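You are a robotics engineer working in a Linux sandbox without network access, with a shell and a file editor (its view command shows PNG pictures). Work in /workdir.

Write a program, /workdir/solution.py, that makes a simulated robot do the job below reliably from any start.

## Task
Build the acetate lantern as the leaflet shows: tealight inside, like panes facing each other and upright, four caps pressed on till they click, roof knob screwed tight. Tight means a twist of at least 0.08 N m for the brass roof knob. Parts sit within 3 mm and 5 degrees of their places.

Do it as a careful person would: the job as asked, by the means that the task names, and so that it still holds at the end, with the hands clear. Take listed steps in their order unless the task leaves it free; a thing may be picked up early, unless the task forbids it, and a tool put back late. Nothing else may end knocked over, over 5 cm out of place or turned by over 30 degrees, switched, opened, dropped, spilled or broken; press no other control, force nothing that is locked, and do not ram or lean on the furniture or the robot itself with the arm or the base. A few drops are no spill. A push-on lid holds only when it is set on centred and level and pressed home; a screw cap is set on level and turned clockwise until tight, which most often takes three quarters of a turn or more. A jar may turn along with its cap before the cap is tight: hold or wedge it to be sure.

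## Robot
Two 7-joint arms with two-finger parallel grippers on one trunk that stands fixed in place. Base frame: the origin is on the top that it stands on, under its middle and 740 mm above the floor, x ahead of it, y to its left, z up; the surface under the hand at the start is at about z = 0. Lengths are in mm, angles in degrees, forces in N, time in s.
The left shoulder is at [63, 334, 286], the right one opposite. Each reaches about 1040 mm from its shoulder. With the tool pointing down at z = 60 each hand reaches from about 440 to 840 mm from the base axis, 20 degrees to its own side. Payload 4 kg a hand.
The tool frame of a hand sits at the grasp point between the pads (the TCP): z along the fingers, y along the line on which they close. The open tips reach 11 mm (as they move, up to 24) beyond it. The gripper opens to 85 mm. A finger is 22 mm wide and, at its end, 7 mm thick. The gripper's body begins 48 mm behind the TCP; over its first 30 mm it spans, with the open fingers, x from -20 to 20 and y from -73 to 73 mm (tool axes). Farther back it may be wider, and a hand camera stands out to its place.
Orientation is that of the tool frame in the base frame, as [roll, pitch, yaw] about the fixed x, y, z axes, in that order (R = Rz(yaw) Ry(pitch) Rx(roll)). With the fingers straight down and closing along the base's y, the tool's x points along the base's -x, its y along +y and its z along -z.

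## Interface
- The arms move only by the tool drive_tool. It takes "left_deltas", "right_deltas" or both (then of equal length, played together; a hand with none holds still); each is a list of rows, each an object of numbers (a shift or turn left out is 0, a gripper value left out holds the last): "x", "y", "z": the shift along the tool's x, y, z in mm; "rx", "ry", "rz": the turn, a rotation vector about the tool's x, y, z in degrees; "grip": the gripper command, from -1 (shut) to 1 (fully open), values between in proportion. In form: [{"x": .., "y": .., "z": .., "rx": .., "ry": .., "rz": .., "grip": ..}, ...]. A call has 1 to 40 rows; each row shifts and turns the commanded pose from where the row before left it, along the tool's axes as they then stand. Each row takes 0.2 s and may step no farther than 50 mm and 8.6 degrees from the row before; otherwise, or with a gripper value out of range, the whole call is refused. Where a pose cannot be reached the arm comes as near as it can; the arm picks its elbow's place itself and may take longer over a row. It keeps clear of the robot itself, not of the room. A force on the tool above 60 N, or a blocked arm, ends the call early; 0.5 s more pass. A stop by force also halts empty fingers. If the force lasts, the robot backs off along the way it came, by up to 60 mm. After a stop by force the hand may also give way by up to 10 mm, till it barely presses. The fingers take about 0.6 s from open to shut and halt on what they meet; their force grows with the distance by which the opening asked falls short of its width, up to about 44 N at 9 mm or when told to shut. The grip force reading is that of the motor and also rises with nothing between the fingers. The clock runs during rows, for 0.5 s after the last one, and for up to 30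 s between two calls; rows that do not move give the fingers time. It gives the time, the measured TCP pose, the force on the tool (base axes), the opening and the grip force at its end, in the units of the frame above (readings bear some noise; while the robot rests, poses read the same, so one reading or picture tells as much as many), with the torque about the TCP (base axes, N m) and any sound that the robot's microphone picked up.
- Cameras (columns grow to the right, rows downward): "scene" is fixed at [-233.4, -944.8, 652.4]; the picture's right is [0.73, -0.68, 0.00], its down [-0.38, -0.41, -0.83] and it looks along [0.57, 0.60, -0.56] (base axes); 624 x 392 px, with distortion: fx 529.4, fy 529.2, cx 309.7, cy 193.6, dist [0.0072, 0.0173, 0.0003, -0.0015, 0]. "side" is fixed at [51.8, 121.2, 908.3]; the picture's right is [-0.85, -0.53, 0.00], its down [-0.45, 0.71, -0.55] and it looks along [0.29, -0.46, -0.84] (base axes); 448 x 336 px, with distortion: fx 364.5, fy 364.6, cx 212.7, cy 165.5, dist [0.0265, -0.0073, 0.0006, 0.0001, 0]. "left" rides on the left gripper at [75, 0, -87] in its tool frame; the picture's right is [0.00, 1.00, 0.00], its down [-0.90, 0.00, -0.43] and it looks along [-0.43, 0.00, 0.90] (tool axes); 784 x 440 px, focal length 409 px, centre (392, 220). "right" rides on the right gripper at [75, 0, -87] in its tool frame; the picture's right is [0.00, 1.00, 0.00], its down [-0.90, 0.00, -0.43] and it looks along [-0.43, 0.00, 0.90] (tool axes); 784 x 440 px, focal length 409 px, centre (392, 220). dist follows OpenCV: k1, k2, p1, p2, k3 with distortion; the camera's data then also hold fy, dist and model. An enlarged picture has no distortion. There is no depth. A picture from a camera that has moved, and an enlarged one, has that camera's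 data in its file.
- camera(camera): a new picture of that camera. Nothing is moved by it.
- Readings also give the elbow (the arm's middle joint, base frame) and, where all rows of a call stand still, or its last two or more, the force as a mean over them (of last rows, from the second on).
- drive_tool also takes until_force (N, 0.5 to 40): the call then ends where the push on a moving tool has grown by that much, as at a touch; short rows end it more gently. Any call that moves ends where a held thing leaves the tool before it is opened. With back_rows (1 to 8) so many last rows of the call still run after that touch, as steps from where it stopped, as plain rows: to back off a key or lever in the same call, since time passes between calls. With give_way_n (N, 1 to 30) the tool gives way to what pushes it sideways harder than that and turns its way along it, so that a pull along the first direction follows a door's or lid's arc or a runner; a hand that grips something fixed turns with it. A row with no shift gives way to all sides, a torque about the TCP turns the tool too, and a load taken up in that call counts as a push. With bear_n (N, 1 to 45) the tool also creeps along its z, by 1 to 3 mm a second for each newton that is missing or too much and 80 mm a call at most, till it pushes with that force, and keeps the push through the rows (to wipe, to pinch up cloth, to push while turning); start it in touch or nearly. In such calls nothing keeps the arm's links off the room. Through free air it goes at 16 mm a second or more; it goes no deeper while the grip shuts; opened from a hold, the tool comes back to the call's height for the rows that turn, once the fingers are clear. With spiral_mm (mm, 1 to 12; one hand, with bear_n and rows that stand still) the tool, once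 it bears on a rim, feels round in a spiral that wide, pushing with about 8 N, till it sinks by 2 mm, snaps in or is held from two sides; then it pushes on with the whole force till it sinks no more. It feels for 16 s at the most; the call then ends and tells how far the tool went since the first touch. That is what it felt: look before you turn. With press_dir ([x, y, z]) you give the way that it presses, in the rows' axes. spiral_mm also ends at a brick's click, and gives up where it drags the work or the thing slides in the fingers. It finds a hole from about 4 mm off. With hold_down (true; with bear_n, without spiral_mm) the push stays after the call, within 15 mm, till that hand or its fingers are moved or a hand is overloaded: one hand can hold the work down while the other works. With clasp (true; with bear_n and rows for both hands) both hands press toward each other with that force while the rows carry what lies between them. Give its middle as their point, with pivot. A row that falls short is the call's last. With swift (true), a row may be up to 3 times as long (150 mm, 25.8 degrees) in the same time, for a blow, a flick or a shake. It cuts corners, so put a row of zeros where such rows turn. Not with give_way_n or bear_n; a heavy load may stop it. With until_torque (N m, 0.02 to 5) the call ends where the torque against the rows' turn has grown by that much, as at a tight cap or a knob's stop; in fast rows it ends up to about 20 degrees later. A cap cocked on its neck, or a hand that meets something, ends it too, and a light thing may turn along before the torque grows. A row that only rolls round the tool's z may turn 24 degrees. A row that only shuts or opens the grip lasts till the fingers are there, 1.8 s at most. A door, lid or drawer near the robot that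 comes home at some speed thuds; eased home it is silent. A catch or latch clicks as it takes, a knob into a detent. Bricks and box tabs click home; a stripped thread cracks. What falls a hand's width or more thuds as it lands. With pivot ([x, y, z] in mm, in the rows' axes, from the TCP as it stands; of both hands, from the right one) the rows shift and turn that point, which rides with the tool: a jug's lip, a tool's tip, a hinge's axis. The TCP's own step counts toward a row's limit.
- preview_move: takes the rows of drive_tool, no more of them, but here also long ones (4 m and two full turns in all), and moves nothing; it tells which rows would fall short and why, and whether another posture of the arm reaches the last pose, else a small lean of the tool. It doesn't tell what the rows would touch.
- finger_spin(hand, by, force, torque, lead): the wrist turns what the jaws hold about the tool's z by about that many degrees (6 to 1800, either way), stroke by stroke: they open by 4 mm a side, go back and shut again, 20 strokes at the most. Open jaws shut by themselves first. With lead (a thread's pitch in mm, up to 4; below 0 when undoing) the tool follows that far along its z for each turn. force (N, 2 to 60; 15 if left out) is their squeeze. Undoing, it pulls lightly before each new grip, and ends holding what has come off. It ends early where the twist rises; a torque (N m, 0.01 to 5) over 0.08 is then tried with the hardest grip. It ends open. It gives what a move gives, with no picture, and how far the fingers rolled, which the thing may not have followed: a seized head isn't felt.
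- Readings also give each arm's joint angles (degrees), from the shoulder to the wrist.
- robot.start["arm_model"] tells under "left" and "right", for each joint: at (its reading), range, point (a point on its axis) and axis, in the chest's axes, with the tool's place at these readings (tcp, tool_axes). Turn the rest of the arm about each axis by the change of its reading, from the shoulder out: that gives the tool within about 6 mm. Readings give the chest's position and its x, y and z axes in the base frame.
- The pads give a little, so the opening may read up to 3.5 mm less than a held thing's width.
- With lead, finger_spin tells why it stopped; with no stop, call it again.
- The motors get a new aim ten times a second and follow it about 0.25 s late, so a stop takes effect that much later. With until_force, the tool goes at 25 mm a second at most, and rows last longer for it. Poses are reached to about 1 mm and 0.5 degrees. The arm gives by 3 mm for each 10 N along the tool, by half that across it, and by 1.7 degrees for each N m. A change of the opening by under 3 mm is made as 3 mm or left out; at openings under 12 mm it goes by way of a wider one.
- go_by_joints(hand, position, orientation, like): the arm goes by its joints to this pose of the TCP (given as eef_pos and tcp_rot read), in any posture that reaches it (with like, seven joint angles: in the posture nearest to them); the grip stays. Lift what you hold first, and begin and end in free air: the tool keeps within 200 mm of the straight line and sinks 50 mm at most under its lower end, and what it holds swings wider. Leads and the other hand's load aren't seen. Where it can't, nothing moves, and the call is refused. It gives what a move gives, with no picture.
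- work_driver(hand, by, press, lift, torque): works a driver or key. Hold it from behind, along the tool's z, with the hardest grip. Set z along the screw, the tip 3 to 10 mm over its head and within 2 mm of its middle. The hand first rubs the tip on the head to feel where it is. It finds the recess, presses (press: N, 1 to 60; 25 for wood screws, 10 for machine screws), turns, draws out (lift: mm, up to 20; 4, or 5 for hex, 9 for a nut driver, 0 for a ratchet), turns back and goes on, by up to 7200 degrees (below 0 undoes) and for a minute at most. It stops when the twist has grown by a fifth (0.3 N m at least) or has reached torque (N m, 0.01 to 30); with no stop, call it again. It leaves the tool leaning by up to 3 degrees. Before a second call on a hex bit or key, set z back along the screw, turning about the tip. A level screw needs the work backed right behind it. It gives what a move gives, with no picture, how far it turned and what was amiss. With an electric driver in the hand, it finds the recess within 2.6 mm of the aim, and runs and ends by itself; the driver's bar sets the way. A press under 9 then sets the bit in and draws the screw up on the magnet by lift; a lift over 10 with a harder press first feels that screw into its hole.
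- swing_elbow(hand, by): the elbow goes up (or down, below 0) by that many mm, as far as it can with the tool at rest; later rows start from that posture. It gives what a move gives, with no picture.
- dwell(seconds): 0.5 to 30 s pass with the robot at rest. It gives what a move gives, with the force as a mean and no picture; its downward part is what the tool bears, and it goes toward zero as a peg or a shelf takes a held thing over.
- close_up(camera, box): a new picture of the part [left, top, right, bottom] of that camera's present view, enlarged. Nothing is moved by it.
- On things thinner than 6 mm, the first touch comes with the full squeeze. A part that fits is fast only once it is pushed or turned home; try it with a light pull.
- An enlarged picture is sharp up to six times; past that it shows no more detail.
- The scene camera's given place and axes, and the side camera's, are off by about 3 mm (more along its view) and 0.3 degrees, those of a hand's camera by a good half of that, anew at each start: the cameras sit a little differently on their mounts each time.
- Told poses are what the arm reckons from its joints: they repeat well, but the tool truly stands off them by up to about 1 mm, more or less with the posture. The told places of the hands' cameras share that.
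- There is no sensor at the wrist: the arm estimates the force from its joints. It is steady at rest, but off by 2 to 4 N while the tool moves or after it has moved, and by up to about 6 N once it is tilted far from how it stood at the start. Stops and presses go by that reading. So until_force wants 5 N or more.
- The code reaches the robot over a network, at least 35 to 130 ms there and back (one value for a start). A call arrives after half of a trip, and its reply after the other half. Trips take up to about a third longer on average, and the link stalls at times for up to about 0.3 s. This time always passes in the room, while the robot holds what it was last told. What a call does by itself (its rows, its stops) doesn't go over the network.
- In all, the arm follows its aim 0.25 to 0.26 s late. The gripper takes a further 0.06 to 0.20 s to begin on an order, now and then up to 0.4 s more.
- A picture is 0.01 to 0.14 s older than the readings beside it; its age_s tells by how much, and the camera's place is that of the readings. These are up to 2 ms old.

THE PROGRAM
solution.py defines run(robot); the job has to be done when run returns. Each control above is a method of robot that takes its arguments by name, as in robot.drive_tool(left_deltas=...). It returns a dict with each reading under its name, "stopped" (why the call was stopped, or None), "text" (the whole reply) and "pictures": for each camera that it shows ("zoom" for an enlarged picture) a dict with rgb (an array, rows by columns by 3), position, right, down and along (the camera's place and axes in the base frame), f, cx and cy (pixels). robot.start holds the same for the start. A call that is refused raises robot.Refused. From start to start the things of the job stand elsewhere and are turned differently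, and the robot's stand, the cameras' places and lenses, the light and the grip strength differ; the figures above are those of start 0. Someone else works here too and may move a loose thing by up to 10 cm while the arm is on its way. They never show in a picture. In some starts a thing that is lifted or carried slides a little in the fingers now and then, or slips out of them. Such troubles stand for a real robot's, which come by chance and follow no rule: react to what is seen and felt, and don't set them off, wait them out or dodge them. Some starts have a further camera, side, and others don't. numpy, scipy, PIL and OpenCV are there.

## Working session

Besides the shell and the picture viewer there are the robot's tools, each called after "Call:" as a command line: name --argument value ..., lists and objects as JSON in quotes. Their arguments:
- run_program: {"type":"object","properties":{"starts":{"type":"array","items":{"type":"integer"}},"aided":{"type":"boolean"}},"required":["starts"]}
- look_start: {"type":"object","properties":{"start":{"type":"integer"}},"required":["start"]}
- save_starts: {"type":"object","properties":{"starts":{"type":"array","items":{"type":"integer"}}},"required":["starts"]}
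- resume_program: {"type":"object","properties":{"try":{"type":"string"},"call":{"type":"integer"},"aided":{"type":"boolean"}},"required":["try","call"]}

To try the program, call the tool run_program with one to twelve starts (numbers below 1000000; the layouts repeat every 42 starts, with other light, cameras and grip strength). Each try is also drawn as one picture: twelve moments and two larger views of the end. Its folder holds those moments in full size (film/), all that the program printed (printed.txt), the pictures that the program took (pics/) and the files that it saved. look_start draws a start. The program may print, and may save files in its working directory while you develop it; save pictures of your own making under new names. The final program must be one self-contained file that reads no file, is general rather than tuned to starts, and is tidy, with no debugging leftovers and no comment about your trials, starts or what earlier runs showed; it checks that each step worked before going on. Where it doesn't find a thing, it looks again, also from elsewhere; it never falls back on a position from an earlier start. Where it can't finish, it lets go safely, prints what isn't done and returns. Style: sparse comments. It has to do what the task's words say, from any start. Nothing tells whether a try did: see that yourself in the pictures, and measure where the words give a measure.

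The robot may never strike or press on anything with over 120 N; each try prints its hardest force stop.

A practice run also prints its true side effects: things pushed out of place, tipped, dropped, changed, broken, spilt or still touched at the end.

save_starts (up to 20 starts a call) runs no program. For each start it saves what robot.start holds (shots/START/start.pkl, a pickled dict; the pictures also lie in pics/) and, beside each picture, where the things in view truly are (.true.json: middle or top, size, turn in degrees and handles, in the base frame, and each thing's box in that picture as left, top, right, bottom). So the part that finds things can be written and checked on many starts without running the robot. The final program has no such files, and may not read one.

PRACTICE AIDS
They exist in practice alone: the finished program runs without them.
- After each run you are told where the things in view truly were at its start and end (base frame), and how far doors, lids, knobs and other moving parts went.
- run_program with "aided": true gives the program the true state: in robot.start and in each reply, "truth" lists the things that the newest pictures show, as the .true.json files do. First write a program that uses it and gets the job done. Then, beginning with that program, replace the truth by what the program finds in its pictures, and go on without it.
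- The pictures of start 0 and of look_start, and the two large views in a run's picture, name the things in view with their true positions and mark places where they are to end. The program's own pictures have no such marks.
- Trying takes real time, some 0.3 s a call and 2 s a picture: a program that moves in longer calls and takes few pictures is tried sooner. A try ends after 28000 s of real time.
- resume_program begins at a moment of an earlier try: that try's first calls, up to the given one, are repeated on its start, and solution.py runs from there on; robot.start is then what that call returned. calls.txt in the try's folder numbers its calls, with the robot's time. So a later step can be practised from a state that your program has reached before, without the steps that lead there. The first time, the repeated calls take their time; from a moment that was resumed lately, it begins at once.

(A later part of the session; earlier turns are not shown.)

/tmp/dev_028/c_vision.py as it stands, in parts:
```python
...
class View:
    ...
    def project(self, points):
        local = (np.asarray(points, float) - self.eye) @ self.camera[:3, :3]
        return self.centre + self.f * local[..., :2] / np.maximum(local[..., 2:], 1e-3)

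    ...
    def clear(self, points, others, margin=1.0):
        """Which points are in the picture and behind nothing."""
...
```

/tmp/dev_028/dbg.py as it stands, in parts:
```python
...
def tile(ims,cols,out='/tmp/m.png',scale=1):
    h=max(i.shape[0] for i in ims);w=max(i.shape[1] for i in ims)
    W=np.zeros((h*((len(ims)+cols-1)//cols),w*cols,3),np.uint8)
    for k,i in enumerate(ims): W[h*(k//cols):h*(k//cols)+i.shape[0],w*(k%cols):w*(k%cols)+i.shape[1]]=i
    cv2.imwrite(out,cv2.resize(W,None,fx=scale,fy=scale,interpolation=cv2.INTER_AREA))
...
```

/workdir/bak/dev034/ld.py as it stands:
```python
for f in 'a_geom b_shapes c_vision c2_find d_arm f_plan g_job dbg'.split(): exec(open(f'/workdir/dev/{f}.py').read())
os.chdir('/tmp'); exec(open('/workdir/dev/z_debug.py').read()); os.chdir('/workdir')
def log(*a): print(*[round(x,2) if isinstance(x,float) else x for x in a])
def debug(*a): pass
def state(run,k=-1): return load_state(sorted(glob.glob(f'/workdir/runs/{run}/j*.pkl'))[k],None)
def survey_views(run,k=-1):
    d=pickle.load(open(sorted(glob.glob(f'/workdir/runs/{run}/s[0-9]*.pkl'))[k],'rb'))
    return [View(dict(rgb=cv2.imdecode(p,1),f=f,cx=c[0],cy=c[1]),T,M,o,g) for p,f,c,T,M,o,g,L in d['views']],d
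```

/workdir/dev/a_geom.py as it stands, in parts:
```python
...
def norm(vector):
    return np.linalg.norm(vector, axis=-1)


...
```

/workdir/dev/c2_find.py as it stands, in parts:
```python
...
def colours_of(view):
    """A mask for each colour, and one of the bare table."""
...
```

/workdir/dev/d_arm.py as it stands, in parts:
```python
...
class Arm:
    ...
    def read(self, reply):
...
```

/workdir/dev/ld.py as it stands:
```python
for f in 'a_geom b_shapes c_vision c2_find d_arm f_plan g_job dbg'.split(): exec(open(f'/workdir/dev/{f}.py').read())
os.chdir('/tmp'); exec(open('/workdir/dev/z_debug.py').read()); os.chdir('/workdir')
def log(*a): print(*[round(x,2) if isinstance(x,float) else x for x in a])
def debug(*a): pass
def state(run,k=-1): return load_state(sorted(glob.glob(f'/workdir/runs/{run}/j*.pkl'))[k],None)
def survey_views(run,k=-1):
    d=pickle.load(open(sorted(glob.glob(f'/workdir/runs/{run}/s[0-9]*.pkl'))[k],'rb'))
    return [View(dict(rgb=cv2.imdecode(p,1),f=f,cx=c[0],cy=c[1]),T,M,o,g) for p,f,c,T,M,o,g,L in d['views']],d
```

Call:
run_program --starts '[0,1,2,3,4,5,6,7]' --aided true

```text
start 0: the program ran to its end; ended at 322 s after 197 calls; force stops 0; side effects: none; picture: runs/037_start0/film.png
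truly, at the start (base frame, mm): lantern base middle [311.0, -371.0, 17.0], turned -95.0 degrees; lantern post middle [177.0, -250.0, 72.0], turned -91.0 degrees; lantern post middle [223.0, -250.0, 72.0], turned -91.0 degrees; lantern post middle [269.0, -251.0, 72.0], turned -91.0 degrees; lantern post middle [315.0, -251.0, 72.0], turned -91.0 degrees; battery tealight middle [308.0, 1.0, 18.0], turned 151.0 degrees; green lantern pane middle [280.0, -515.0, 55.0], turned -89.0 degrees; green lantern pane middle [184.0, -517.0, 55.0], turned -89.0 degrees; red lantern pane middle [232.0, -516.0, 55.0], turned -89.0 degrees; red lantern pane middle [328.0, -515.0, 55.0], turned -89.0 degrees; lantern top frame middle [467.0, -413.0, 5.0], turned -88.0 degrees; copper lantern roof middle [480.0, -3.0, 31.0], turned -105.0 degrees; gold post cap middle [317.0, -653.0, 9.0], turned -7.0 degrees; gold post cap middle [432.0, -629.0, 9.0], turned -112.0 degrees; gold post cap middle [404.0, -541.0, 9.0], turned 169.0 degrees; gold post cap middle [184.0, -334.0, 9.0], turned -127.0 degrees
truly, at the end (base frame, mm): lantern base middle [311.0, -371.0, 17.0], turned -95.0 degrees; lantern post middle [363.0, -328.0, 80.0], turned -6.0 degrees; lantern post middle [258.0, -414.0, 80.0], turned -95.0 degrees; lantern post middle [205.0, -333.0, 19.0], turned -97.0 degrees; lantern post middle [315.0, -251.0, 72.0], turned -91.0 degrees; battery tealight middle [311.0, -370.0, 44.0], turned 76.0 degrees; green lantern pane middle [280.0, -515.0, 55.0], turned -89.0 degrees; green lantern pane middle [184.0, -517.0, 55.0], turned -89.0 degrees; red lantern pane middle [232.0, -516.0, 55.0], turned -89.0 degrees; red lantern pane middle [328.0, -515.0, 55.0], turned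 -89.0 degrees; lantern top frame middle [467.0, -413.0, 5.0], turned -88.0 degrees; copper lantern roof middle [480.0, -3.0, 31.0], turned -105.0 degrees; gold post cap middle [317.0, -653.0, 9.0], turned -7.0 degrees; gold post cap middle [432.0, -629.0, 9.0], turned -112.0 degrees; gold post cap middle [404.0, -541.0, 9.0], turned 169.0 degrees; gold post cap middle [182.0, -334.0, 9.0], turned -126.0 degrees
Not done: post 1, post 2, post 3, pane 1, pane 3, pane 2, pane 4, top frame, cap 1, cap 2, cap 3, cap 4, roof, knob.

start 1: the program ran to its end; ended at 372 s after 235 calls; force stops 0; side effects: none; picture: runs/037_start1/film.png
truly, at the start (base frame, mm): lantern base middle [274.0, 7.0, 17.0], turned -85.0 degrees; lantern post middle [173.0, 156.0, 72.0], turned -80.0 degrees; lantern post middle [219.0, 164.0, 72.0], turned -80.0 degrees; lantern post middle [264.0, 172.0, 72.0], turned -80.0 degrees; lantern post middle [309.0, 180.0, 72.0], turned -80.0 degrees; battery tealight middle [471.0, 306.0, 18.0], turned 13.0 degrees; green lantern pane middle [353.0, -215.0, 55.0], turned -67.0 degrees; green lantern pane middle [264.0, -252.0, 55.0], turned -67.0 degrees; red lantern pane middle [309.0, -233.0, 55.0], turned -67.0 degrees; red lantern pane middle [397.0, -197.0, 55.0], turned -67.0 degrees; lantern top frame middle [443.0, -2.0, 5.0], turned -89.0 degrees; copper lantern roof middle [443.0, 200.0, 31.0], turned 118.0 degrees; gold post cap middle [506.0, -191.0, 9.0], turned 129.0 degrees; gold post cap middle [405.0, -367.0, 9.0], turned -121.0 degrees; gold post cap middle [322.0, -391.0, 9.0], turned -39.0 degrees; gold post cap middle [292.0, -107.0, 9.0], turned 132.0 degrees
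truly, at the end (base frame, mm): lantern base middle [274.0, 7.0, 17.0], turned -85.0 degrees; lantern post middle [173.0, 156.0, 72.0], turned -80.0 degrees; lantern post middle [326.0, -37.0, 80.0], turned -85.0 degrees; lantern post middle [398.0, 112.0, 9.0], turned -51.0 degrees; lantern post middle [231.0, -45.0, 80.0], turned 6.0 degrees; battery tealight middle [275.0, 6.0, 44.0], turned -80.0 degrees; green lantern pane middle [353.0, -215.0, 55.0], turned -67.0 degrees; green lantern pane middle [264.0, -252.0, 55.0], turned -67.0 degrees; red lantern pane middle [309.0, -233.0, 55.0], turned -67.0 degrees; red lantern pane middle [397.0, -197.0, 55.0], turned -67.0 degrees; lantern top frame middle [443.0, -2.0, 5.0], turned -89.0 degrees; copper lantern roof middle [443.0, 200.0, 31.0], turned 118.0 degrees; gold post cap middle [506.0, -191.0, 9.0], turned 129.0 degrees; gold post cap middle [405.0, -367.0, 9.0], turned -121.0 degrees; gold post cap middle [322.0, -391.0, 9.0], turned -39.0 degrees; gold post cap middle [292.0, -107.0, 9.0], turned 132.0 degrees
Not done: post 1, post 2, post 4, pane 1, pane 3, pane 2, pane 4, top frame, cap 1, cap 2, cap 3, cap 4, roof, knob.

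start 2: the program ran to its end; ended at 351 s after 232 calls; force stops 0; side effects: none; picture: runs/037_start2/film.png
truly, at the start (base frame, mm): lantern base middle [222.0, 88.0, 17.0], turned -60.0 degrees; lantern post middle [328.0, 234.0, 72.0], turned -90.0 degrees; lantern post middle [374.0, 233.0, 72.0], turned -90.0 degrees; lantern post middle [420.0, 233.0, 72.0], turned -90.0 degrees; lantern post middle [466.0, 233.0, 72.0], turned -90.0 degrees; battery tealight middle [201.0, 383.0, 18.0], turned 110.0 degrees; green lantern pane middle [440.0, -74.0, 55.0], turned -89.0 degrees; green lantern pane middle [344.0, -76.0, 55.0], turned -89.0 degrees; red lantern pane middle [392.0, -75.0, 55.0], turned -89.0 degrees; red lantern pane middle [488.0, -73.0, 55.0], turned -89.0 degrees; lantern top frame middle [461.0, 107.0, 5.0], turned -92.0 degrees; copper lantern roof middle [335.0, 380.0, 31.0], turned -118.0 degrees; gold post cap middle [274.0, -117.0, 9.0], turned 145.0 degrees; gold post cap middle [188.0, -170.0, 9.0], turned 112.0 degrees; gold post cap middle [80.0, -63.0, 9.0], turned -93.0 degrees; gold post cap middle [358.0, 30.0, 9.0], turned 144.0 degrees
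truly, at the end (base frame, mm): lantern base middle [222.0, 88.0, 17.0], turned -60.0 degrees; lantern post middle [156.0, 106.0, 80.0], turned -60.0 degrees; lantern post middle [239.0, 154.0, 80.0], turned 30.0 degrees; lantern post middle [204.0, 23.0, 80.0], turned -150.0 degrees; lantern post middle [287.0, 70.0, 80.0], turned -150.0 degrees; battery tealight middle [221.0, 89.0, 44.0], turned -21.0 degrees; green lantern pane middle [440.0, -74.0, 55.0], turned -89.0 degrees; green lantern pane middle [344.0, -76.0, 55.0], turned -89.0 degrees; red lantern pane middle [392.0, -75.0, 55.0], turned -89.0 degrees; red lantern pane middle [488.0, -73.0, 55.0], turned -89.0 degrees; lantern top frame middle [461.0, 107.0, 5.0], turned -92.0 degrees; copper lantern roof middle [335.0, 380.0, 31.0], turned -118.0 degrees; gold post cap middle [274.0, -117.0, 9.0], turned 145.0 degrees; gold post cap middle [188.0, -170.0, 9.0], turned 112.0 degrees; gold post cap middle [80.0, -63.0, 9.0], turned -93.0 degrees; gold post cap middle [358.0, 30.0, 9.0], turned 144.0 degrees
Not done: post 2, post 4, pane 1, pane 3, pane 2, pane 4, top frame, cap 1, cap 2, cap 3, cap 4, roof, knob.

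start 3: the program ran to its end; ended at 359 s after 225 calls; force stops 0; side effects: none; picture: runs/037_start3/film.png
truly, at the start (base frame, mm): lantern base middle [132.0, 53.0, 17.0], turned 91.0 degrees; lantern post middle [295.0, 147.0, 72.0], turned -95.0 degrees; lantern post middle [341.0, 143.0, 72.0], turned -95.0 degrees; lantern post middle [387.0, 139.0, 72.0], turned -95.0 degrees; lantern post middle [433.0, 135.0, 72.0], turned -95.0 degrees; battery tealight middle [307.0, -34.0, 18.0], turned 76.0 degrees; green lantern pane middle [314.0, -221.0, 55.0], turned -101.0 degrees; green lantern pane middle [220.0, -203.0, 55.0], turned -101.0 degrees; red lantern pane middle [267.0, -212.0, 55.0], turned -101.0 degrees; red lantern pane middle [361.0, -230.0, 55.0], turned -101.0 degrees; lantern top frame middle [450.0, 10.0, 5.0], turned -70.0 degrees; copper lantern roof middle [333.0, 244.0, 31.0], turned -55.0 degrees; gold post cap middle [240.0, -324.0, 9.0], turned 175.0 degrees; gold post cap middle [358.0, -99.0, 9.0], turned -18.0 degrees; gold post cap middle [141.0, -116.0, 9.0], turned -11.0 degrees; gold post cap middle [482.0, -208.0, 9.0], turned 120.0 degrees
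truly, at the end (base frame, mm): lantern base middle [176.0, 53.0, 17.0], turned 91.0 degrees; lantern post middle [295.0, 147.0, 72.0], turned -95.0 degrees; lantern post middle [98.0, 192.0, 9.0], turned 91.0 degrees; lantern post middle [129.0, 4.0, 80.0], turned 1.0 degrees; lantern post middle [225.0, 6.0, 80.0], turned 2.0 degrees; battery tealight middle [176.0, 54.0, 44.0], turned 96.0 degrees; green lantern pane middle [314.0, -221.0, 55.0], turned -101.0 degrees; green lantern pane middle [220.0, -203.0, 55.0], turned -101.0 degrees; red lantern pane middle [267.0, -212.0, 55.0], turned -101.0 degrees; red lantern pane middle [361.0, -230.0, 55.0], turned -101.0 degrees; lantern top frame middle [450.0, 10.0, 5.0], turned -70.0 degrees; copper lantern roof middle [333.0, 244.0, 31.0], turned -55.0 degrees; gold post cap middle [240.0, -324.0, 9.0], turned 175.0 degrees; gold post cap middle [358.0, -99.0, 9.0], turned -18.0 degrees; gold post cap middle [141.0, -116.0, 9.0], turned -11.0 degrees; gold post cap middle [482.0, -208.0, 9.0], turned 120.0 degrees
Not done: post 1, post 2, post 3, pane 1, pane 3, pane 2, pane 4, top frame, cap 1, cap 2, cap 3, cap 4, roof, knob.

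start 4: the program ran to its end; ended at 318 s after 198 calls; force stops 0; side effects: none; picture: runs/037_start4/film.png
truly, at the start (base frame, mm): lantern base middle [248.0, 4.0, 17.0], turned 164.0 degrees; lantern post middle [241.0, 130.0, 72.0], turned -90.0 degrees; lantern post middle [287.0, 130.0, 72.0], turned -90.0 degrees; lantern post middle [333.0, 130.0, 72.0], turned -90.0 degrees; lantern post middle [379.0, 130.0, 72.0], turned -90.0 degrees; battery tealight middle [429.0, 195.0, 18.0], turned -107.0 degrees; green lantern pane middle [362.0, -214.0, 55.0], turned -89.0 degrees; green lantern pane middle [266.0, -216.0, 55.0], turned -89.0 degrees; red lantern pane middle [314.0, -215.0, 55.0], turned -89.0 degrees; red lantern pane middle [410.0, -213.0, 55.0], turned -89.0 degrees; lantern top frame middle [439.0, 7.0, 5.0], turned -110.0 degrees; copper lantern roof middle [393.0, 304.0, 31.0], turned 133.0 degrees; gold post cap middle [359.0, -115.0, 9.0], turned 178.0 degrees; gold post cap middle [222.0, -358.0, 9.0], turned -129.0 degrees; gold post cap middle [512.0, -332.0, 9.0], turned 58.0 degrees; gold post cap middle [123.0, -36.0, 9.0], turned -39.0 degrees
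truly, at the end (base frame, mm): lantern base middle [248.0, 4.0, 17.0], turned 164.0 degrees; lantern post middle [241.0, 141.0, 73.0], turned -90.0 degrees; lantern post middle [228.0, 99.0, 73.0], turned -17.0 degrees; lantern post middle [189.0, -29.0, 80.0], turned 164.0 degrees; lantern post middle [281.0, -56.0, 80.0], turned -106.0 degrees; battery tealight middle [248.0, 4.0, 44.0], turned -153.0 degrees; green lantern pane middle [362.0, -214.0, 55.0], turned -89.0 degrees; green lantern pane middle [266.0, -216.0, 55.0], turned -89.0 degrees; red lantern pane middle [314.0, -215.0, 55.0], turned -89.0 degrees; red lantern pane middle [410.0, -213.0, 55.0], turned -89.0 degrees; lantern top frame middle [439.0, 7.0, 5.0], turned -110.0 degrees; copper lantern roof middle [393.0, 304.0, 31.0], turned 133.0 degrees; gold post cap middle [359.0, -115.0, 9.0], turned 178.0 degrees; gold post cap middle [222.0, -358.0, 9.0], turned -129.0 degrees; gold post cap middle [512.0, -332.0, 9.0], turned 58.0 degrees; gold post cap middle [123.0, -36.0, 9.0], turned -39.0 degrees
Not done: post 1, post 3, post 4, pane 1, pane 3, pane 2, pane 4, top frame, cap 1, cap 2, cap 3, cap 4, roof, knob.

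start 5: the program ran to its end; ended at 394 s after 231 calls; force stops 0; side effects: none; picture: runs/037_start5/film.png
truly, at the start (base frame, mm): lantern base middle [179.0, -14.0, 17.0], turned -115.0 degrees; lantern post middle [193.0, 137.0, 72.0], turned -91.0 degrees; lantern post middle [239.0, 136.0, 72.0], turned -91.0 degrees; lantern post middle [285.0, 136.0, 72.0], turned -91.0 degrees; lantern post middle [331.0, 135.0, 72.0], turned -91.0 degrees; battery tealight middle [270.0, 201.0, 18.0], turned 67.0 degrees; green lantern pane middle [356.0, -198.0, 55.0], turned -96.0 degrees; green lantern pane middle [261.0, -188.0, 55.0], turned -96.0 degrees; red lantern pane middle [308.0, -193.0, 55.0], turned -96.0 degrees; red lantern pane middle [404.0, -204.0, 55.0], turned -96.0 degrees; lantern top frame middle [377.0, -23.0, 5.0], turned -72.0 degrees; copper lantern roof middle [442.0, 114.0, 31.0], turned -94.0 degrees; gold post cap middle [467.0, -200.0, 9.0], turned -23.0 degrees; gold post cap middle [190.0, -259.0, 9.0], turned -30.0 degrees; gold post cap middle [159.0, -330.0, 9.0], turned 141.0 degrees; gold post cap middle [270.0, -302.0, 9.0], turned 77.0 degrees
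truly, at the end (base frame, mm): lantern base middle [179.0, -14.0, 17.0], turned -115.0 degrees; lantern post middle [115.0, -37.0, 80.0], turned -24.0 degrees; lantern post middle [239.0, 137.0, 72.0], turned -91.0 degrees; lantern post middle [287.0, 70.0, 20.0], turned 89.0 degrees; lantern post middle [168.0, -163.0, 9.0], turned 177.0 degrees; battery tealight middle [178.0, -13.0, 44.0], turned 155.0 degrees; green lantern pane middle [356.0, -198.0, 55.0], turned -96.0 degrees; green lantern pane middle [261.0, -188.0, 55.0], turned -96.0 degrees; red lantern pane middle [308.0, -193.0, 55.0], turned -96.0 degrees; red lantern pane middle [404.0, -204.0, 55.0], turned -96.0 degrees; lantern top frame middle [377.0, -23.0, 5.0], turned -72.0 degrees; copper lantern roof middle [442.0, 114.0, 31.0], turned -94.0 degrees; gold post cap middle [467.0, -200.0, 9.0], turned -23.0 degrees; gold post cap middle [190.0, -259.0, 9.0], turned -30.0 degrees; gold post cap middle [159.0, -330.0, 9.0], turned 141.0 degrees; gold post cap middle [270.0, -302.0, 9.0], turned 77.0 degrees
Not done: post 1, post 3, post 4, pane 1, pane 3, pane 2, pane 4, top frame, cap 1, cap 2, cap 3, cap 4, roof, knob.

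start 6: the program ran to its end; ended at 368 s after 229 calls; force stops 0; side effects: none; picture: runs/037_start6/film.png
truly, at the start (base frame, mm): lantern base middle [187.0, 68.0, 17.0], turned 76.0 degrees; lantern post middle [294.0, 233.0, 72.0], turned -102.0 degrees; lantern post middle [339.0, 223.0, 72.0], turned -102.0 degrees; lantern post middle [384.0, 213.0, 72.0], turned -102.0 degrees; lantern post middle [429.0, 203.0, 72.0], turned -102.0 degrees; battery tealight middle [462.0, 312.0, 18.0], turned -85.0 degrees; green lantern pane middle [300.0, -106.0, 55.0], turned -83.0 degrees; green lantern pane middle [205.0, -118.0, 55.0], turned -83.0 degrees; red lantern pane middle [253.0, -112.0, 55.0], turned -83.0 degrees; red lantern pane middle [348.0, -100.0, 55.0], turned -83.0 degrees; lantern top frame middle [410.0, 48.0, 5.0], turned -102.0 degrees; copper lantern roof middle [515.0, 399.0, 31.0], turned -150.0 degrees; gold post cap middle [210.0, -218.0, 9.0], turned 99.0 degrees; gold post cap middle [483.0, -133.0, 9.0], turned 47.0 degrees; gold post cap middle [405.0, -168.0, 9.0], turned -179.0 degrees; gold post cap middle [101.0, -52.0, 9.0], turned 20.0 degrees
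truly, at the end (base frame, mm): lantern base middle [187.0, 68.0, 17.0], turned 76.0 degrees; lantern post middle [245.0, 104.0, 80.0], turned -104.0 degrees; lantern post middle [151.0, 126.0, 80.0], turned -14.0 degrees; lantern post middle [128.0, 33.0, 80.0], turned 166.0 degrees; lantern post middle [222.0, 10.0, 80.0], turned 166.0 degrees; battery tealight middle [187.0, 68.0, 44.0], turned -169.0 degrees; green lantern pane middle [300.0, -106.0, 55.0], turned -83.0 degrees; green lantern pane middle [205.0, -118.0, 55.0], turned -83.0 degrees; red lantern pane middle [253.0, -112.0, 55.0], turned -83.0 degrees; red lantern pane middle [348.0, -100.0, 55.0], turned -83.0 degrees; lantern top frame middle [410.0, 48.0, 5.0], turned -102.0 degrees; copper lantern roof middle [515.0, 399.0, 31.0], turned -150.0 degrees; gold post cap middle [210.0, -218.0, 9.0], turned 99.0 degrees; gold post cap middle [483.0, -133.0, 9.0], turned 47.0 degrees; gold post cap middle [405.0, -168.0, 9.0], turned -179.0 degrees; gold post cap middle [101.0, -52.0, 9.0], turned 20.0 degrees
Not done: post 3, post 4, pane 1, pane 3, pane 2, pane 4, top frame, cap 1, cap 2, cap 3, cap 4, roof, knob.

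start 7: the program ran to its end; ended at 261 s after 168 calls; force stops 0; side effects: none; picture: runs/037_start7/film.png
truly, at the start (base frame, mm): lantern base middle [303.0, -340.0, 17.0], turned -91.0 degrees; lantern post middle [217.0, -206.0, 72.0], turned -83.0 degrees; lantern post middle [263.0, -200.0, 72.0], turned -83.0 degrees; lantern post middle [309.0, -195.0, 72.0], turned -83.0 degrees; lantern post middle [354.0, -189.0, 72.0], turned -83.0 degrees; battery tealight middle [340.0, -98.0, 18.0], turned -23.0 degrees; green lantern pane middle [302.0, -580.0, 55.0], turned -116.0 degrees; green lantern pane middle [216.0, -538.0, 55.0], turned -116.0 degrees; red lantern pane middle [259.0, -559.0, 55.0], turned -116.0 degrees; red lantern pane middle [345.0, -601.0, 55.0], turned -116.0 degrees; lantern top frame middle [455.0, -352.0, 5.0], turned 89.0 degrees; copper lantern roof middle [137.0, -26.0, 31.0], turned -61.0 degrees; gold post cap middle [258.0, -704.0, 9.0], turned 162.0 degrees; gold post cap middle [465.0, -619.0, 9.0], turned -158.0 degrees; gold post cap middle [199.0, -290.0, 9.0], turned 103.0 degrees; gold post cap middle [337.0, -456.0, 9.0], turned 44.0 degrees
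truly, at the end (base frame, mm): lantern base middle [303.0, -340.0, 17.0], turned -91.0 degrees; lantern post middle [353.0, -293.0, 80.0], turned 178.0 degrees; lantern post middle [263.0, -200.0, 72.0], turned -83.0 degrees; lantern post middle [247.0, -291.0, 35.0], turned -179.0 degrees; lantern post middle [354.0, -189.0, 72.0], turned -83.0 degrees; battery tealight middle [304.0, -341.0, 44.0], turned 45.0 degrees; green lantern pane middle [302.0, -580.0, 55.0], turned -116.0 degrees; green lantern pane middle [216.0, -538.0, 55.0], turned -116.0 degrees; red lantern pane middle [259.0, -559.0, 55.0], turned -116.0 degrees; red lantern pane middle [345.0, -601.0, 55.0], turned -116.0 degrees; lantern top frame middle [455.0, -352.0, 5.0], turned 89.0 degrees; copper lantern roof middle [137.0, -26.0, 31.0], turned -61.0 degrees; gold post cap middle [258.0, -704.0, 9.0], turned 162.0 degrees; gold post cap middle [465.0, -619.0, 9.0], turned -158.0 degrees; gold post cap middle [199.0, -290.0, 9.0], turned 103.0 degrees; gold post cap middle [337.0, -456.0, 9.0], turned 44.0 degrees
Not done: post 1, post 2, post 3, post 4, pane 1, pane 3, pane 2, pane 4, top frame, cap 1, cap 2, cap 3, cap 4, roof, knob.
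```

```bash
cd /workdir; for s in 0 1 2 3 4 5 6 7; do echo "-- $s"; grep -h "^INJECT\|^TROUBLE" runs/037_start$s/log.txt | cut -c1-100; done; grep -h TRUTH runs/037_start0/log.txt | tail -1 | cut -c1-1500; ls runs/037_start0/film | head -20
```

```text
-- 0
INJECT post [258.63 -413.69 54.01] t 197.90
TROUBLE the post slipped out of the right hand
INJECT post [267.83 -317.59 133.68] t 234.00
TROUBLE the post slipped out of the left hand
-- 1
TROUBLE the fingers missed the tealight
INJECT post [326.83 -36.12 33.40] t 263.20
TROUBLE the post slipped out of the right hand
INJECT post [317.16 59.69 134.10] t 286.90
TROUBLE the post slipped out of the right hand
-- 2
INJECT post [157.72 105.18 27.14] t 239.80
TROUBLE the post slipped out of the right hand
INJECT post [286.55 69.91 45.20] t 273.20
TROUBLE the post slipped out of the left hand
-- 3
INJECT post [129.72 4.05 169.80] t 245.70
TROUBLE the post slipped out of the right hand
INJECT post [126.82 100.04 133.50] t 272.20
TROUBLE the post slipped out of the right hand
-- 4
INJECT post [281.30 -56.41 42.10] t 187.70
TROUBLE the post slipped out of the left hand
INJECT post [214.42 62.19 132.00] t 222.70
TROUBLE the post slipped out of the right hand
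-- 5
TROUBLE the fingers missed the tealight
INJECT post [202.65 -76.71 133.61] t 270.80
TROUBLE the post slipped out of the left hand
TROUBLE the post slipped out of the right hand
-- 6
INJECT post [222.66 10.76 133.30] t 237.60
TROUBLE the post slipped out of the left hand
INJECT post [244.36 103.72 133.00] t 271.50
TROUBLE the post slipped out of the right hand
-- 7
INJECT post [254.98 -387.76 130.20] t 147.70
TROUBLE the post slipped out of the left hand
INJECT post [352.20 -294.52 53.70] t 176.30
TROUBLE the post slipped out of the left hand
TRUTH [{'name': 'lantern post', 'centre': [363.0, -328.0, 80.0], 'size': [18.0, 18.0, 133.0], 'yaw': -6.0, 'tilt': 0, 'foot_top_z': [14.0, 147.0]}, {'name': 'lantern post', 'centre': [258.0, -414.0, 80.0], 'size': [18.0, 18.0, 133.0], 'yaw': -95.0, 'tilt': 0, 'foot_top_z': [14.0, 147.0]}, {'name': 'lantern post', 'centre': [205.0, -333.0, 19.0], 'size': [18.0, 18.0, 133.0], 'yaw': -97.0, 'tilt': 102, 'foot_top_z': [-4.0, 41.0]}, {'name': 'lantern post', 'centre': [315.0, -251.0, 72.0], 'size': [18.0, 18.0, 133.0], 'yaw': -91.0, 'tilt': 0, 'foot_top_z': [6.0, 139.0]}, {'name': 'battery tealight', 'centre': [311.0, -370.0, 44.0], 'size': [38.0, 38.0, 36.0], 'yaw': 76.0, 'tilt': 0, 'foot_top_z': [26.0, 62.0]}, {'name': 'gold post cap', 'centre': [317.0, -653.0, 9.0], 'size': [17.0, 17.0, 17.0], 'yaw': -7.0, 'tilt': 0, 'foot_top_z': [0.0, 17.0]}, {'name': 'gold post cap', 'centre': [432.0, -629.0, 9.0], 'size': [17.0, 17.0, 17.0], 'yaw': -112.0, 'tilt': 0, 'foot_top_z': [0.0, 17.0]}, {'name': 'gold post cap', 'centre': [404.0, -541.0, 9.0], 'size': [17.0, 17.0, 17.0], 'yaw': 169.0, 'tilt': 0, 'foot_top_z': [0.0, 17.0]}, {'name': 'gold post cap', 'centre': [182.0, -334.0, 9.0], 'size': [17.0, 17.0, 17.0], 'yaw': -126.0, 'tilt': 0, 'foot_top_z':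 [0.0, 17.0]}]
00_0s.png
01_20s.png
02_38s.png
03_80s.png
04_98s.png
05_117s.png
06_154s.png
07_183s.png
08_205s.png
09_240s.png
10_282s.png
11_322s.png
```

```bash
cd /workdir; for s in 0 1 3 4 5 7; do grep -h TRUTH runs/037_start$s/log.txt | tail -1 | python3 -c "
import sys
L=eval(sys.stdin.read()[6:]); print($s,[(t['centre'],t['yaw'],t['tilt']) for t in L if t['name']=='lantern post'])"; done; cat dev/dbg.py; cat > dev/t18.py <<'EOF'
exec(open('/workdir/dev/ld.py').read())
ims=[]
for s,p in ((0,(205,-333,19)),(4,(228,99,73)),(5,(287,70,20)),(7,(247,-291,35))):
    V,d=survey_views(f'037_start{s}')
    p=np.array(p,float)
    V=sorted(V,key=lambda v:norm(v.project(p)-v.size/2*[1,.8]))
    for v in V[:3]:
        c=v.project(p).astype(int); im=np.pad(v.rgb,((100,100),(100,100),(0,0)))[c[1]:c[1]+200,c[0]:c[0]+200]
        ims.append(cv2.resize(im,None,fx=2,fy=2,interpolation=cv2.INTER_CUBIC))
tile(ims,3)
EOF
python3 dev/t18.py
```

```text
0 [([363.0, -328.0, 80.0], -6.0, 0), ([258.0, -414.0, 80.0], -95.0, 0), ([205.0, -333.0, 19.0], -97.0, 102), ([315.0, -251.0, 72.0], -91.0, 0)]
1 [([173.0, 156.0, 72.0], -80.0, 0), ([326.0, -37.0, 80.0], -85.0, 0), ([398.0, 112.0, 9.0], -51.0, 90), ([231.0, -45.0, 80.0], 6.0, 0)]
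3 [([295.0, 147.0, 72.0], -95.0, 0), ([98.0, 192.0, 9.0], 91.0, 90), ([129.0, 4.0, 80.0], 1.0, 0), ([225.0, 6.0, 80.0], 2.0, 0)]
4 [([241.0, 141.0, 73.0], -90.0, 11), ([228.0, 99.0, 73.0], -17.0, 41), ([189.0, -29.0, 80.0], 164.0, 0), ([281.0, -56.0, 80.0], -106.0, 0)]
5 [([115.0, -37.0, 80.0], -24.0, 0), ([239.0, 137.0, 72.0], -91.0, 0), ([287.0, 70.0, 20.0], 89.0, 104), ([168.0, -163.0, 9.0], 177.0, 90)]
7 [([353.0, -293.0, 80.0], 178.0, 0), ([263.0, -200.0, 72.0], -83.0, 0), ([247.0, -291.0, 35.0], -179.0, 90), ([354.0, -189.0, 72.0], -83.0, 0)]
import pickle, json, glob, sys, os
np.set_printoptions(precision=2,suppress=True,linewidth=170)
def cam_of(p):
    C=np.eye(4); C[:3,:3]=Rotation.from_matrix(np.array([p['right'],p['down'],p['along']]).T).as_matrix(); C[:3,3]=p['position']; return C
def file_view(f,opening=85):
    p=json.load(open(f.replace('.png','.json'))); p['rgb']=cv2.imread(f)[:,:,::-1].copy()
    return View(p,cam_of(p)@inverse(MOUNT),MOUNT,opening)
def draw(view,things,others=(),k=1,fing=True):
    im=cv2.resize(view.rgb[:,:,::-1],None,fx=k,fy=k,interpolation=cv2.INTER_CUBIC)
    for t in things:
        P,_=edge_points(t,view,[view.fingers]*fing+[o for o in others if o is not t])
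        for u in (view.project(carry(t.pose,P))+0.5)*k-0.5: cv2.circle(im,tuple(int(round(x*16)) for x in u),10,(255,255,0),-1,cv2.LINE_AA,4)
    return im
def tile(ims,cols,out='/tmp/m.png',scale=1):
    h=max(i.shape[0] for i in ims);w=max(i.shape[1] for i in ims)
    W=np.zeros((h*((len(ims)+cols-1)//cols),w*cols,3),np.uint8)
    for k,i in enumerate(ims): W[h*(k//cols):h*(k//cols)+i.shape[0],w*(k%cols):w*(k%cols)+i.shape[1]]=i
    cv2.imwrite(out,cv2.resize(W,None,fx=scale,fy=scale,interpolation=cv2.INTER_AREA))
def ps(T): return np.r_[T[:3,3],Rotation.from_matrix(T[:3,:3]).as_euler('xyz',degrees=True)]
def load_views(f):
    return [(t,View(p,T,M,o)) for t,p,T,M,o in pickle.load(open(f,'rb'))]
```

View /tmp/m.png

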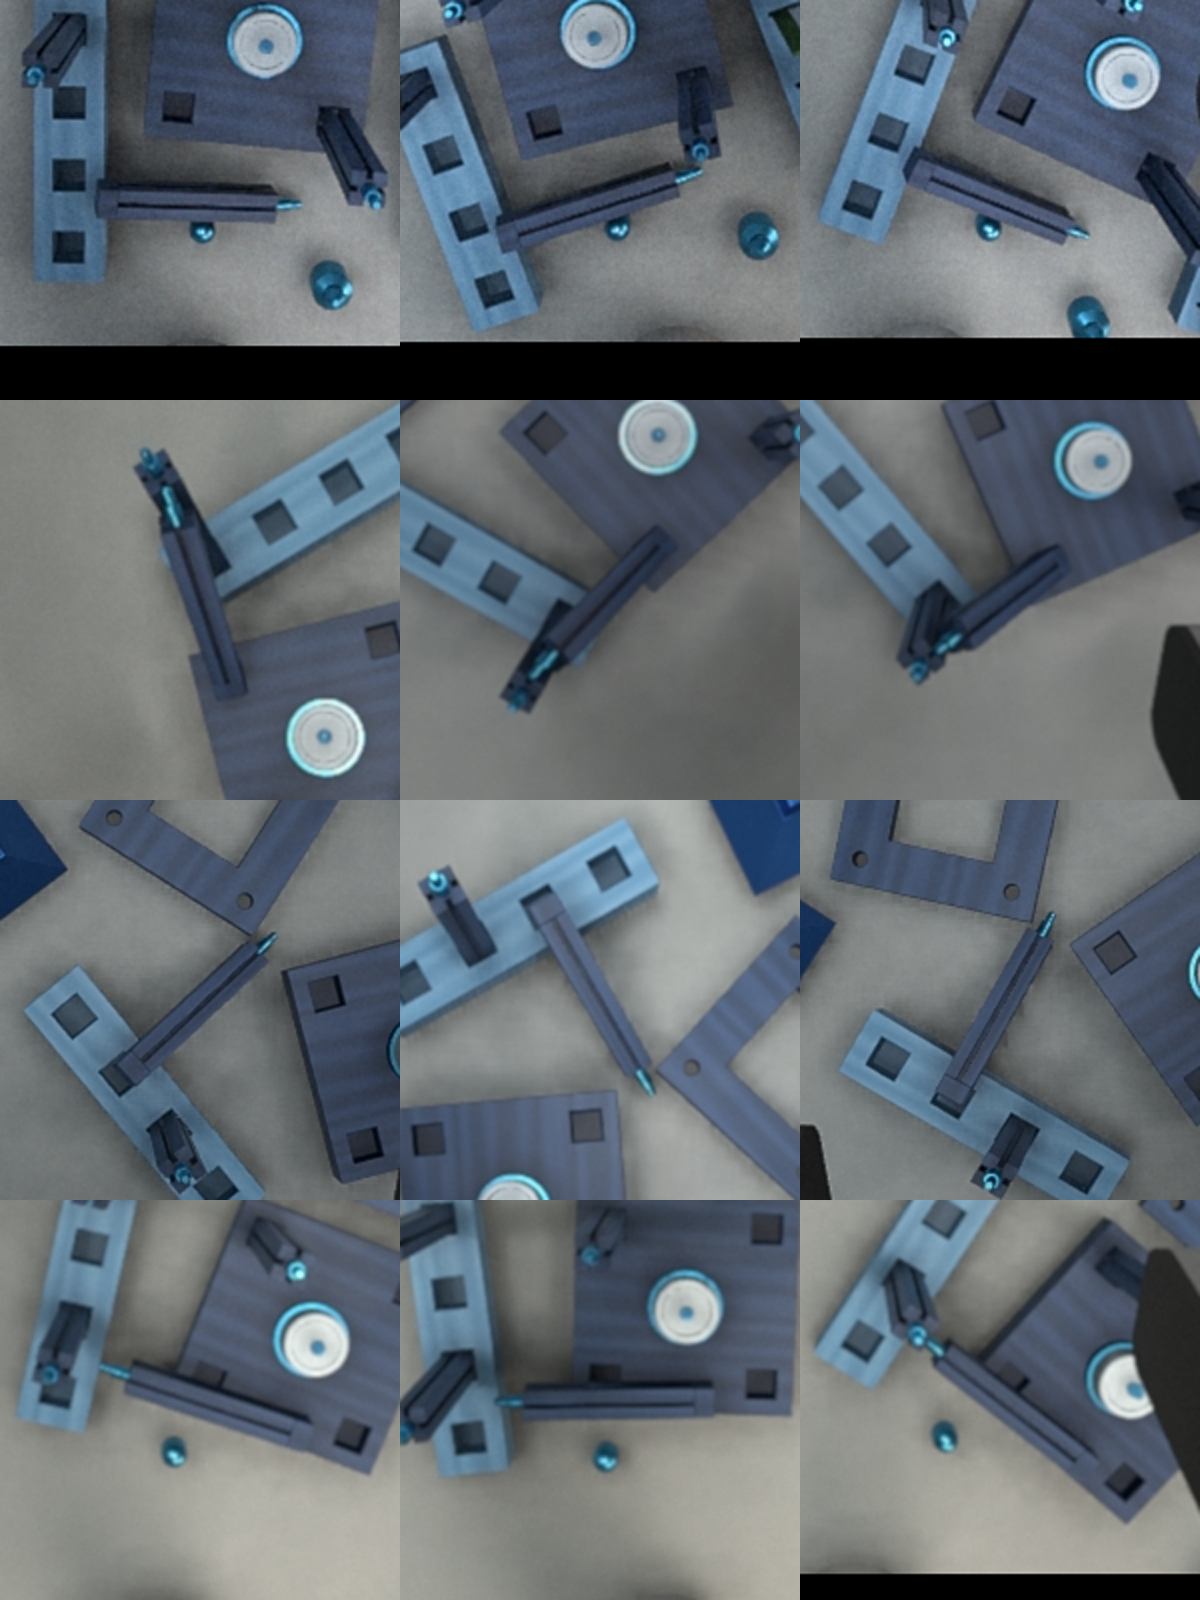

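```bash
cd /workdir; cat > dev/t18.py <<'EOF'
exec(open('/workdir/dev/ld.py').read())
ims=[]
for s,p in ((0,(205,-333,19)),(4,(228,99,73)),(5,(287,70,20)),(7,(247,-291,35)),(1,(398,112,9)),(3,(98,192,9))):
    V,d=survey_views(f'037_start{s}')
    p=np.array(p,float)
    print(s,[int(v.clear(p[None],v.nearby)[0]) for v in V])
    V=sorted(V,key=lambda v:norm(v.project(p)-v.size/2*[1,.8]))
    for v in V[:4]:
        M=colours_of(v); im=v.rgb[:,:,::-1].copy()
        light=np.log(v.smooth+4).mean(-1); bh=cv2.morphologyEx(light,cv2.MORPH_BLACKHAT,np.ones((7,7)))
        im[M['gold']]=(255,0,255); im[(bh>0.2)&M['brown']]=(0,255,0)
        c=v.project(p).astype(int); im=np.pad(im,((75,75),(75,75),(0,0)))[c[1]:c[1]+150,c[0]:c[0]+150]
        ims.append(cv2.resize(im,None,fx=1.8,fy=1.8,interpolation=cv2.INTER_CUBIC))
tile(ims,4)
EOF
python3 dev/t18.py
```

```text
0 [0, 0, 0, 0, 1, 1, 1, 1, 0, 0, 1, 0, 1, 1, 1, 0]
4 [1, 0, 0, 0, 0, 0, 1, 1, 0, 0, 1, 1, 1, 1, 0, 0]
5 [1, 1, 0, 0, 0, 0, 1, 1, 0, 0, 1, 1, 1, 1, 0, 0]
7 [0, 0, 0, 0, 0, 1, 1, 1, 0, 0, 1, 0, 1, 1, 1, 0]
1 [1, 1, 1, 0, 0, 0, 1, 1, 0, 1, 1, 1, 1, 1, 0, 0]
3 [1, 1, 0, 0, 0, 0, 1, 1, 0, 0, 1, 1, 1, 0, 0, 0]
```

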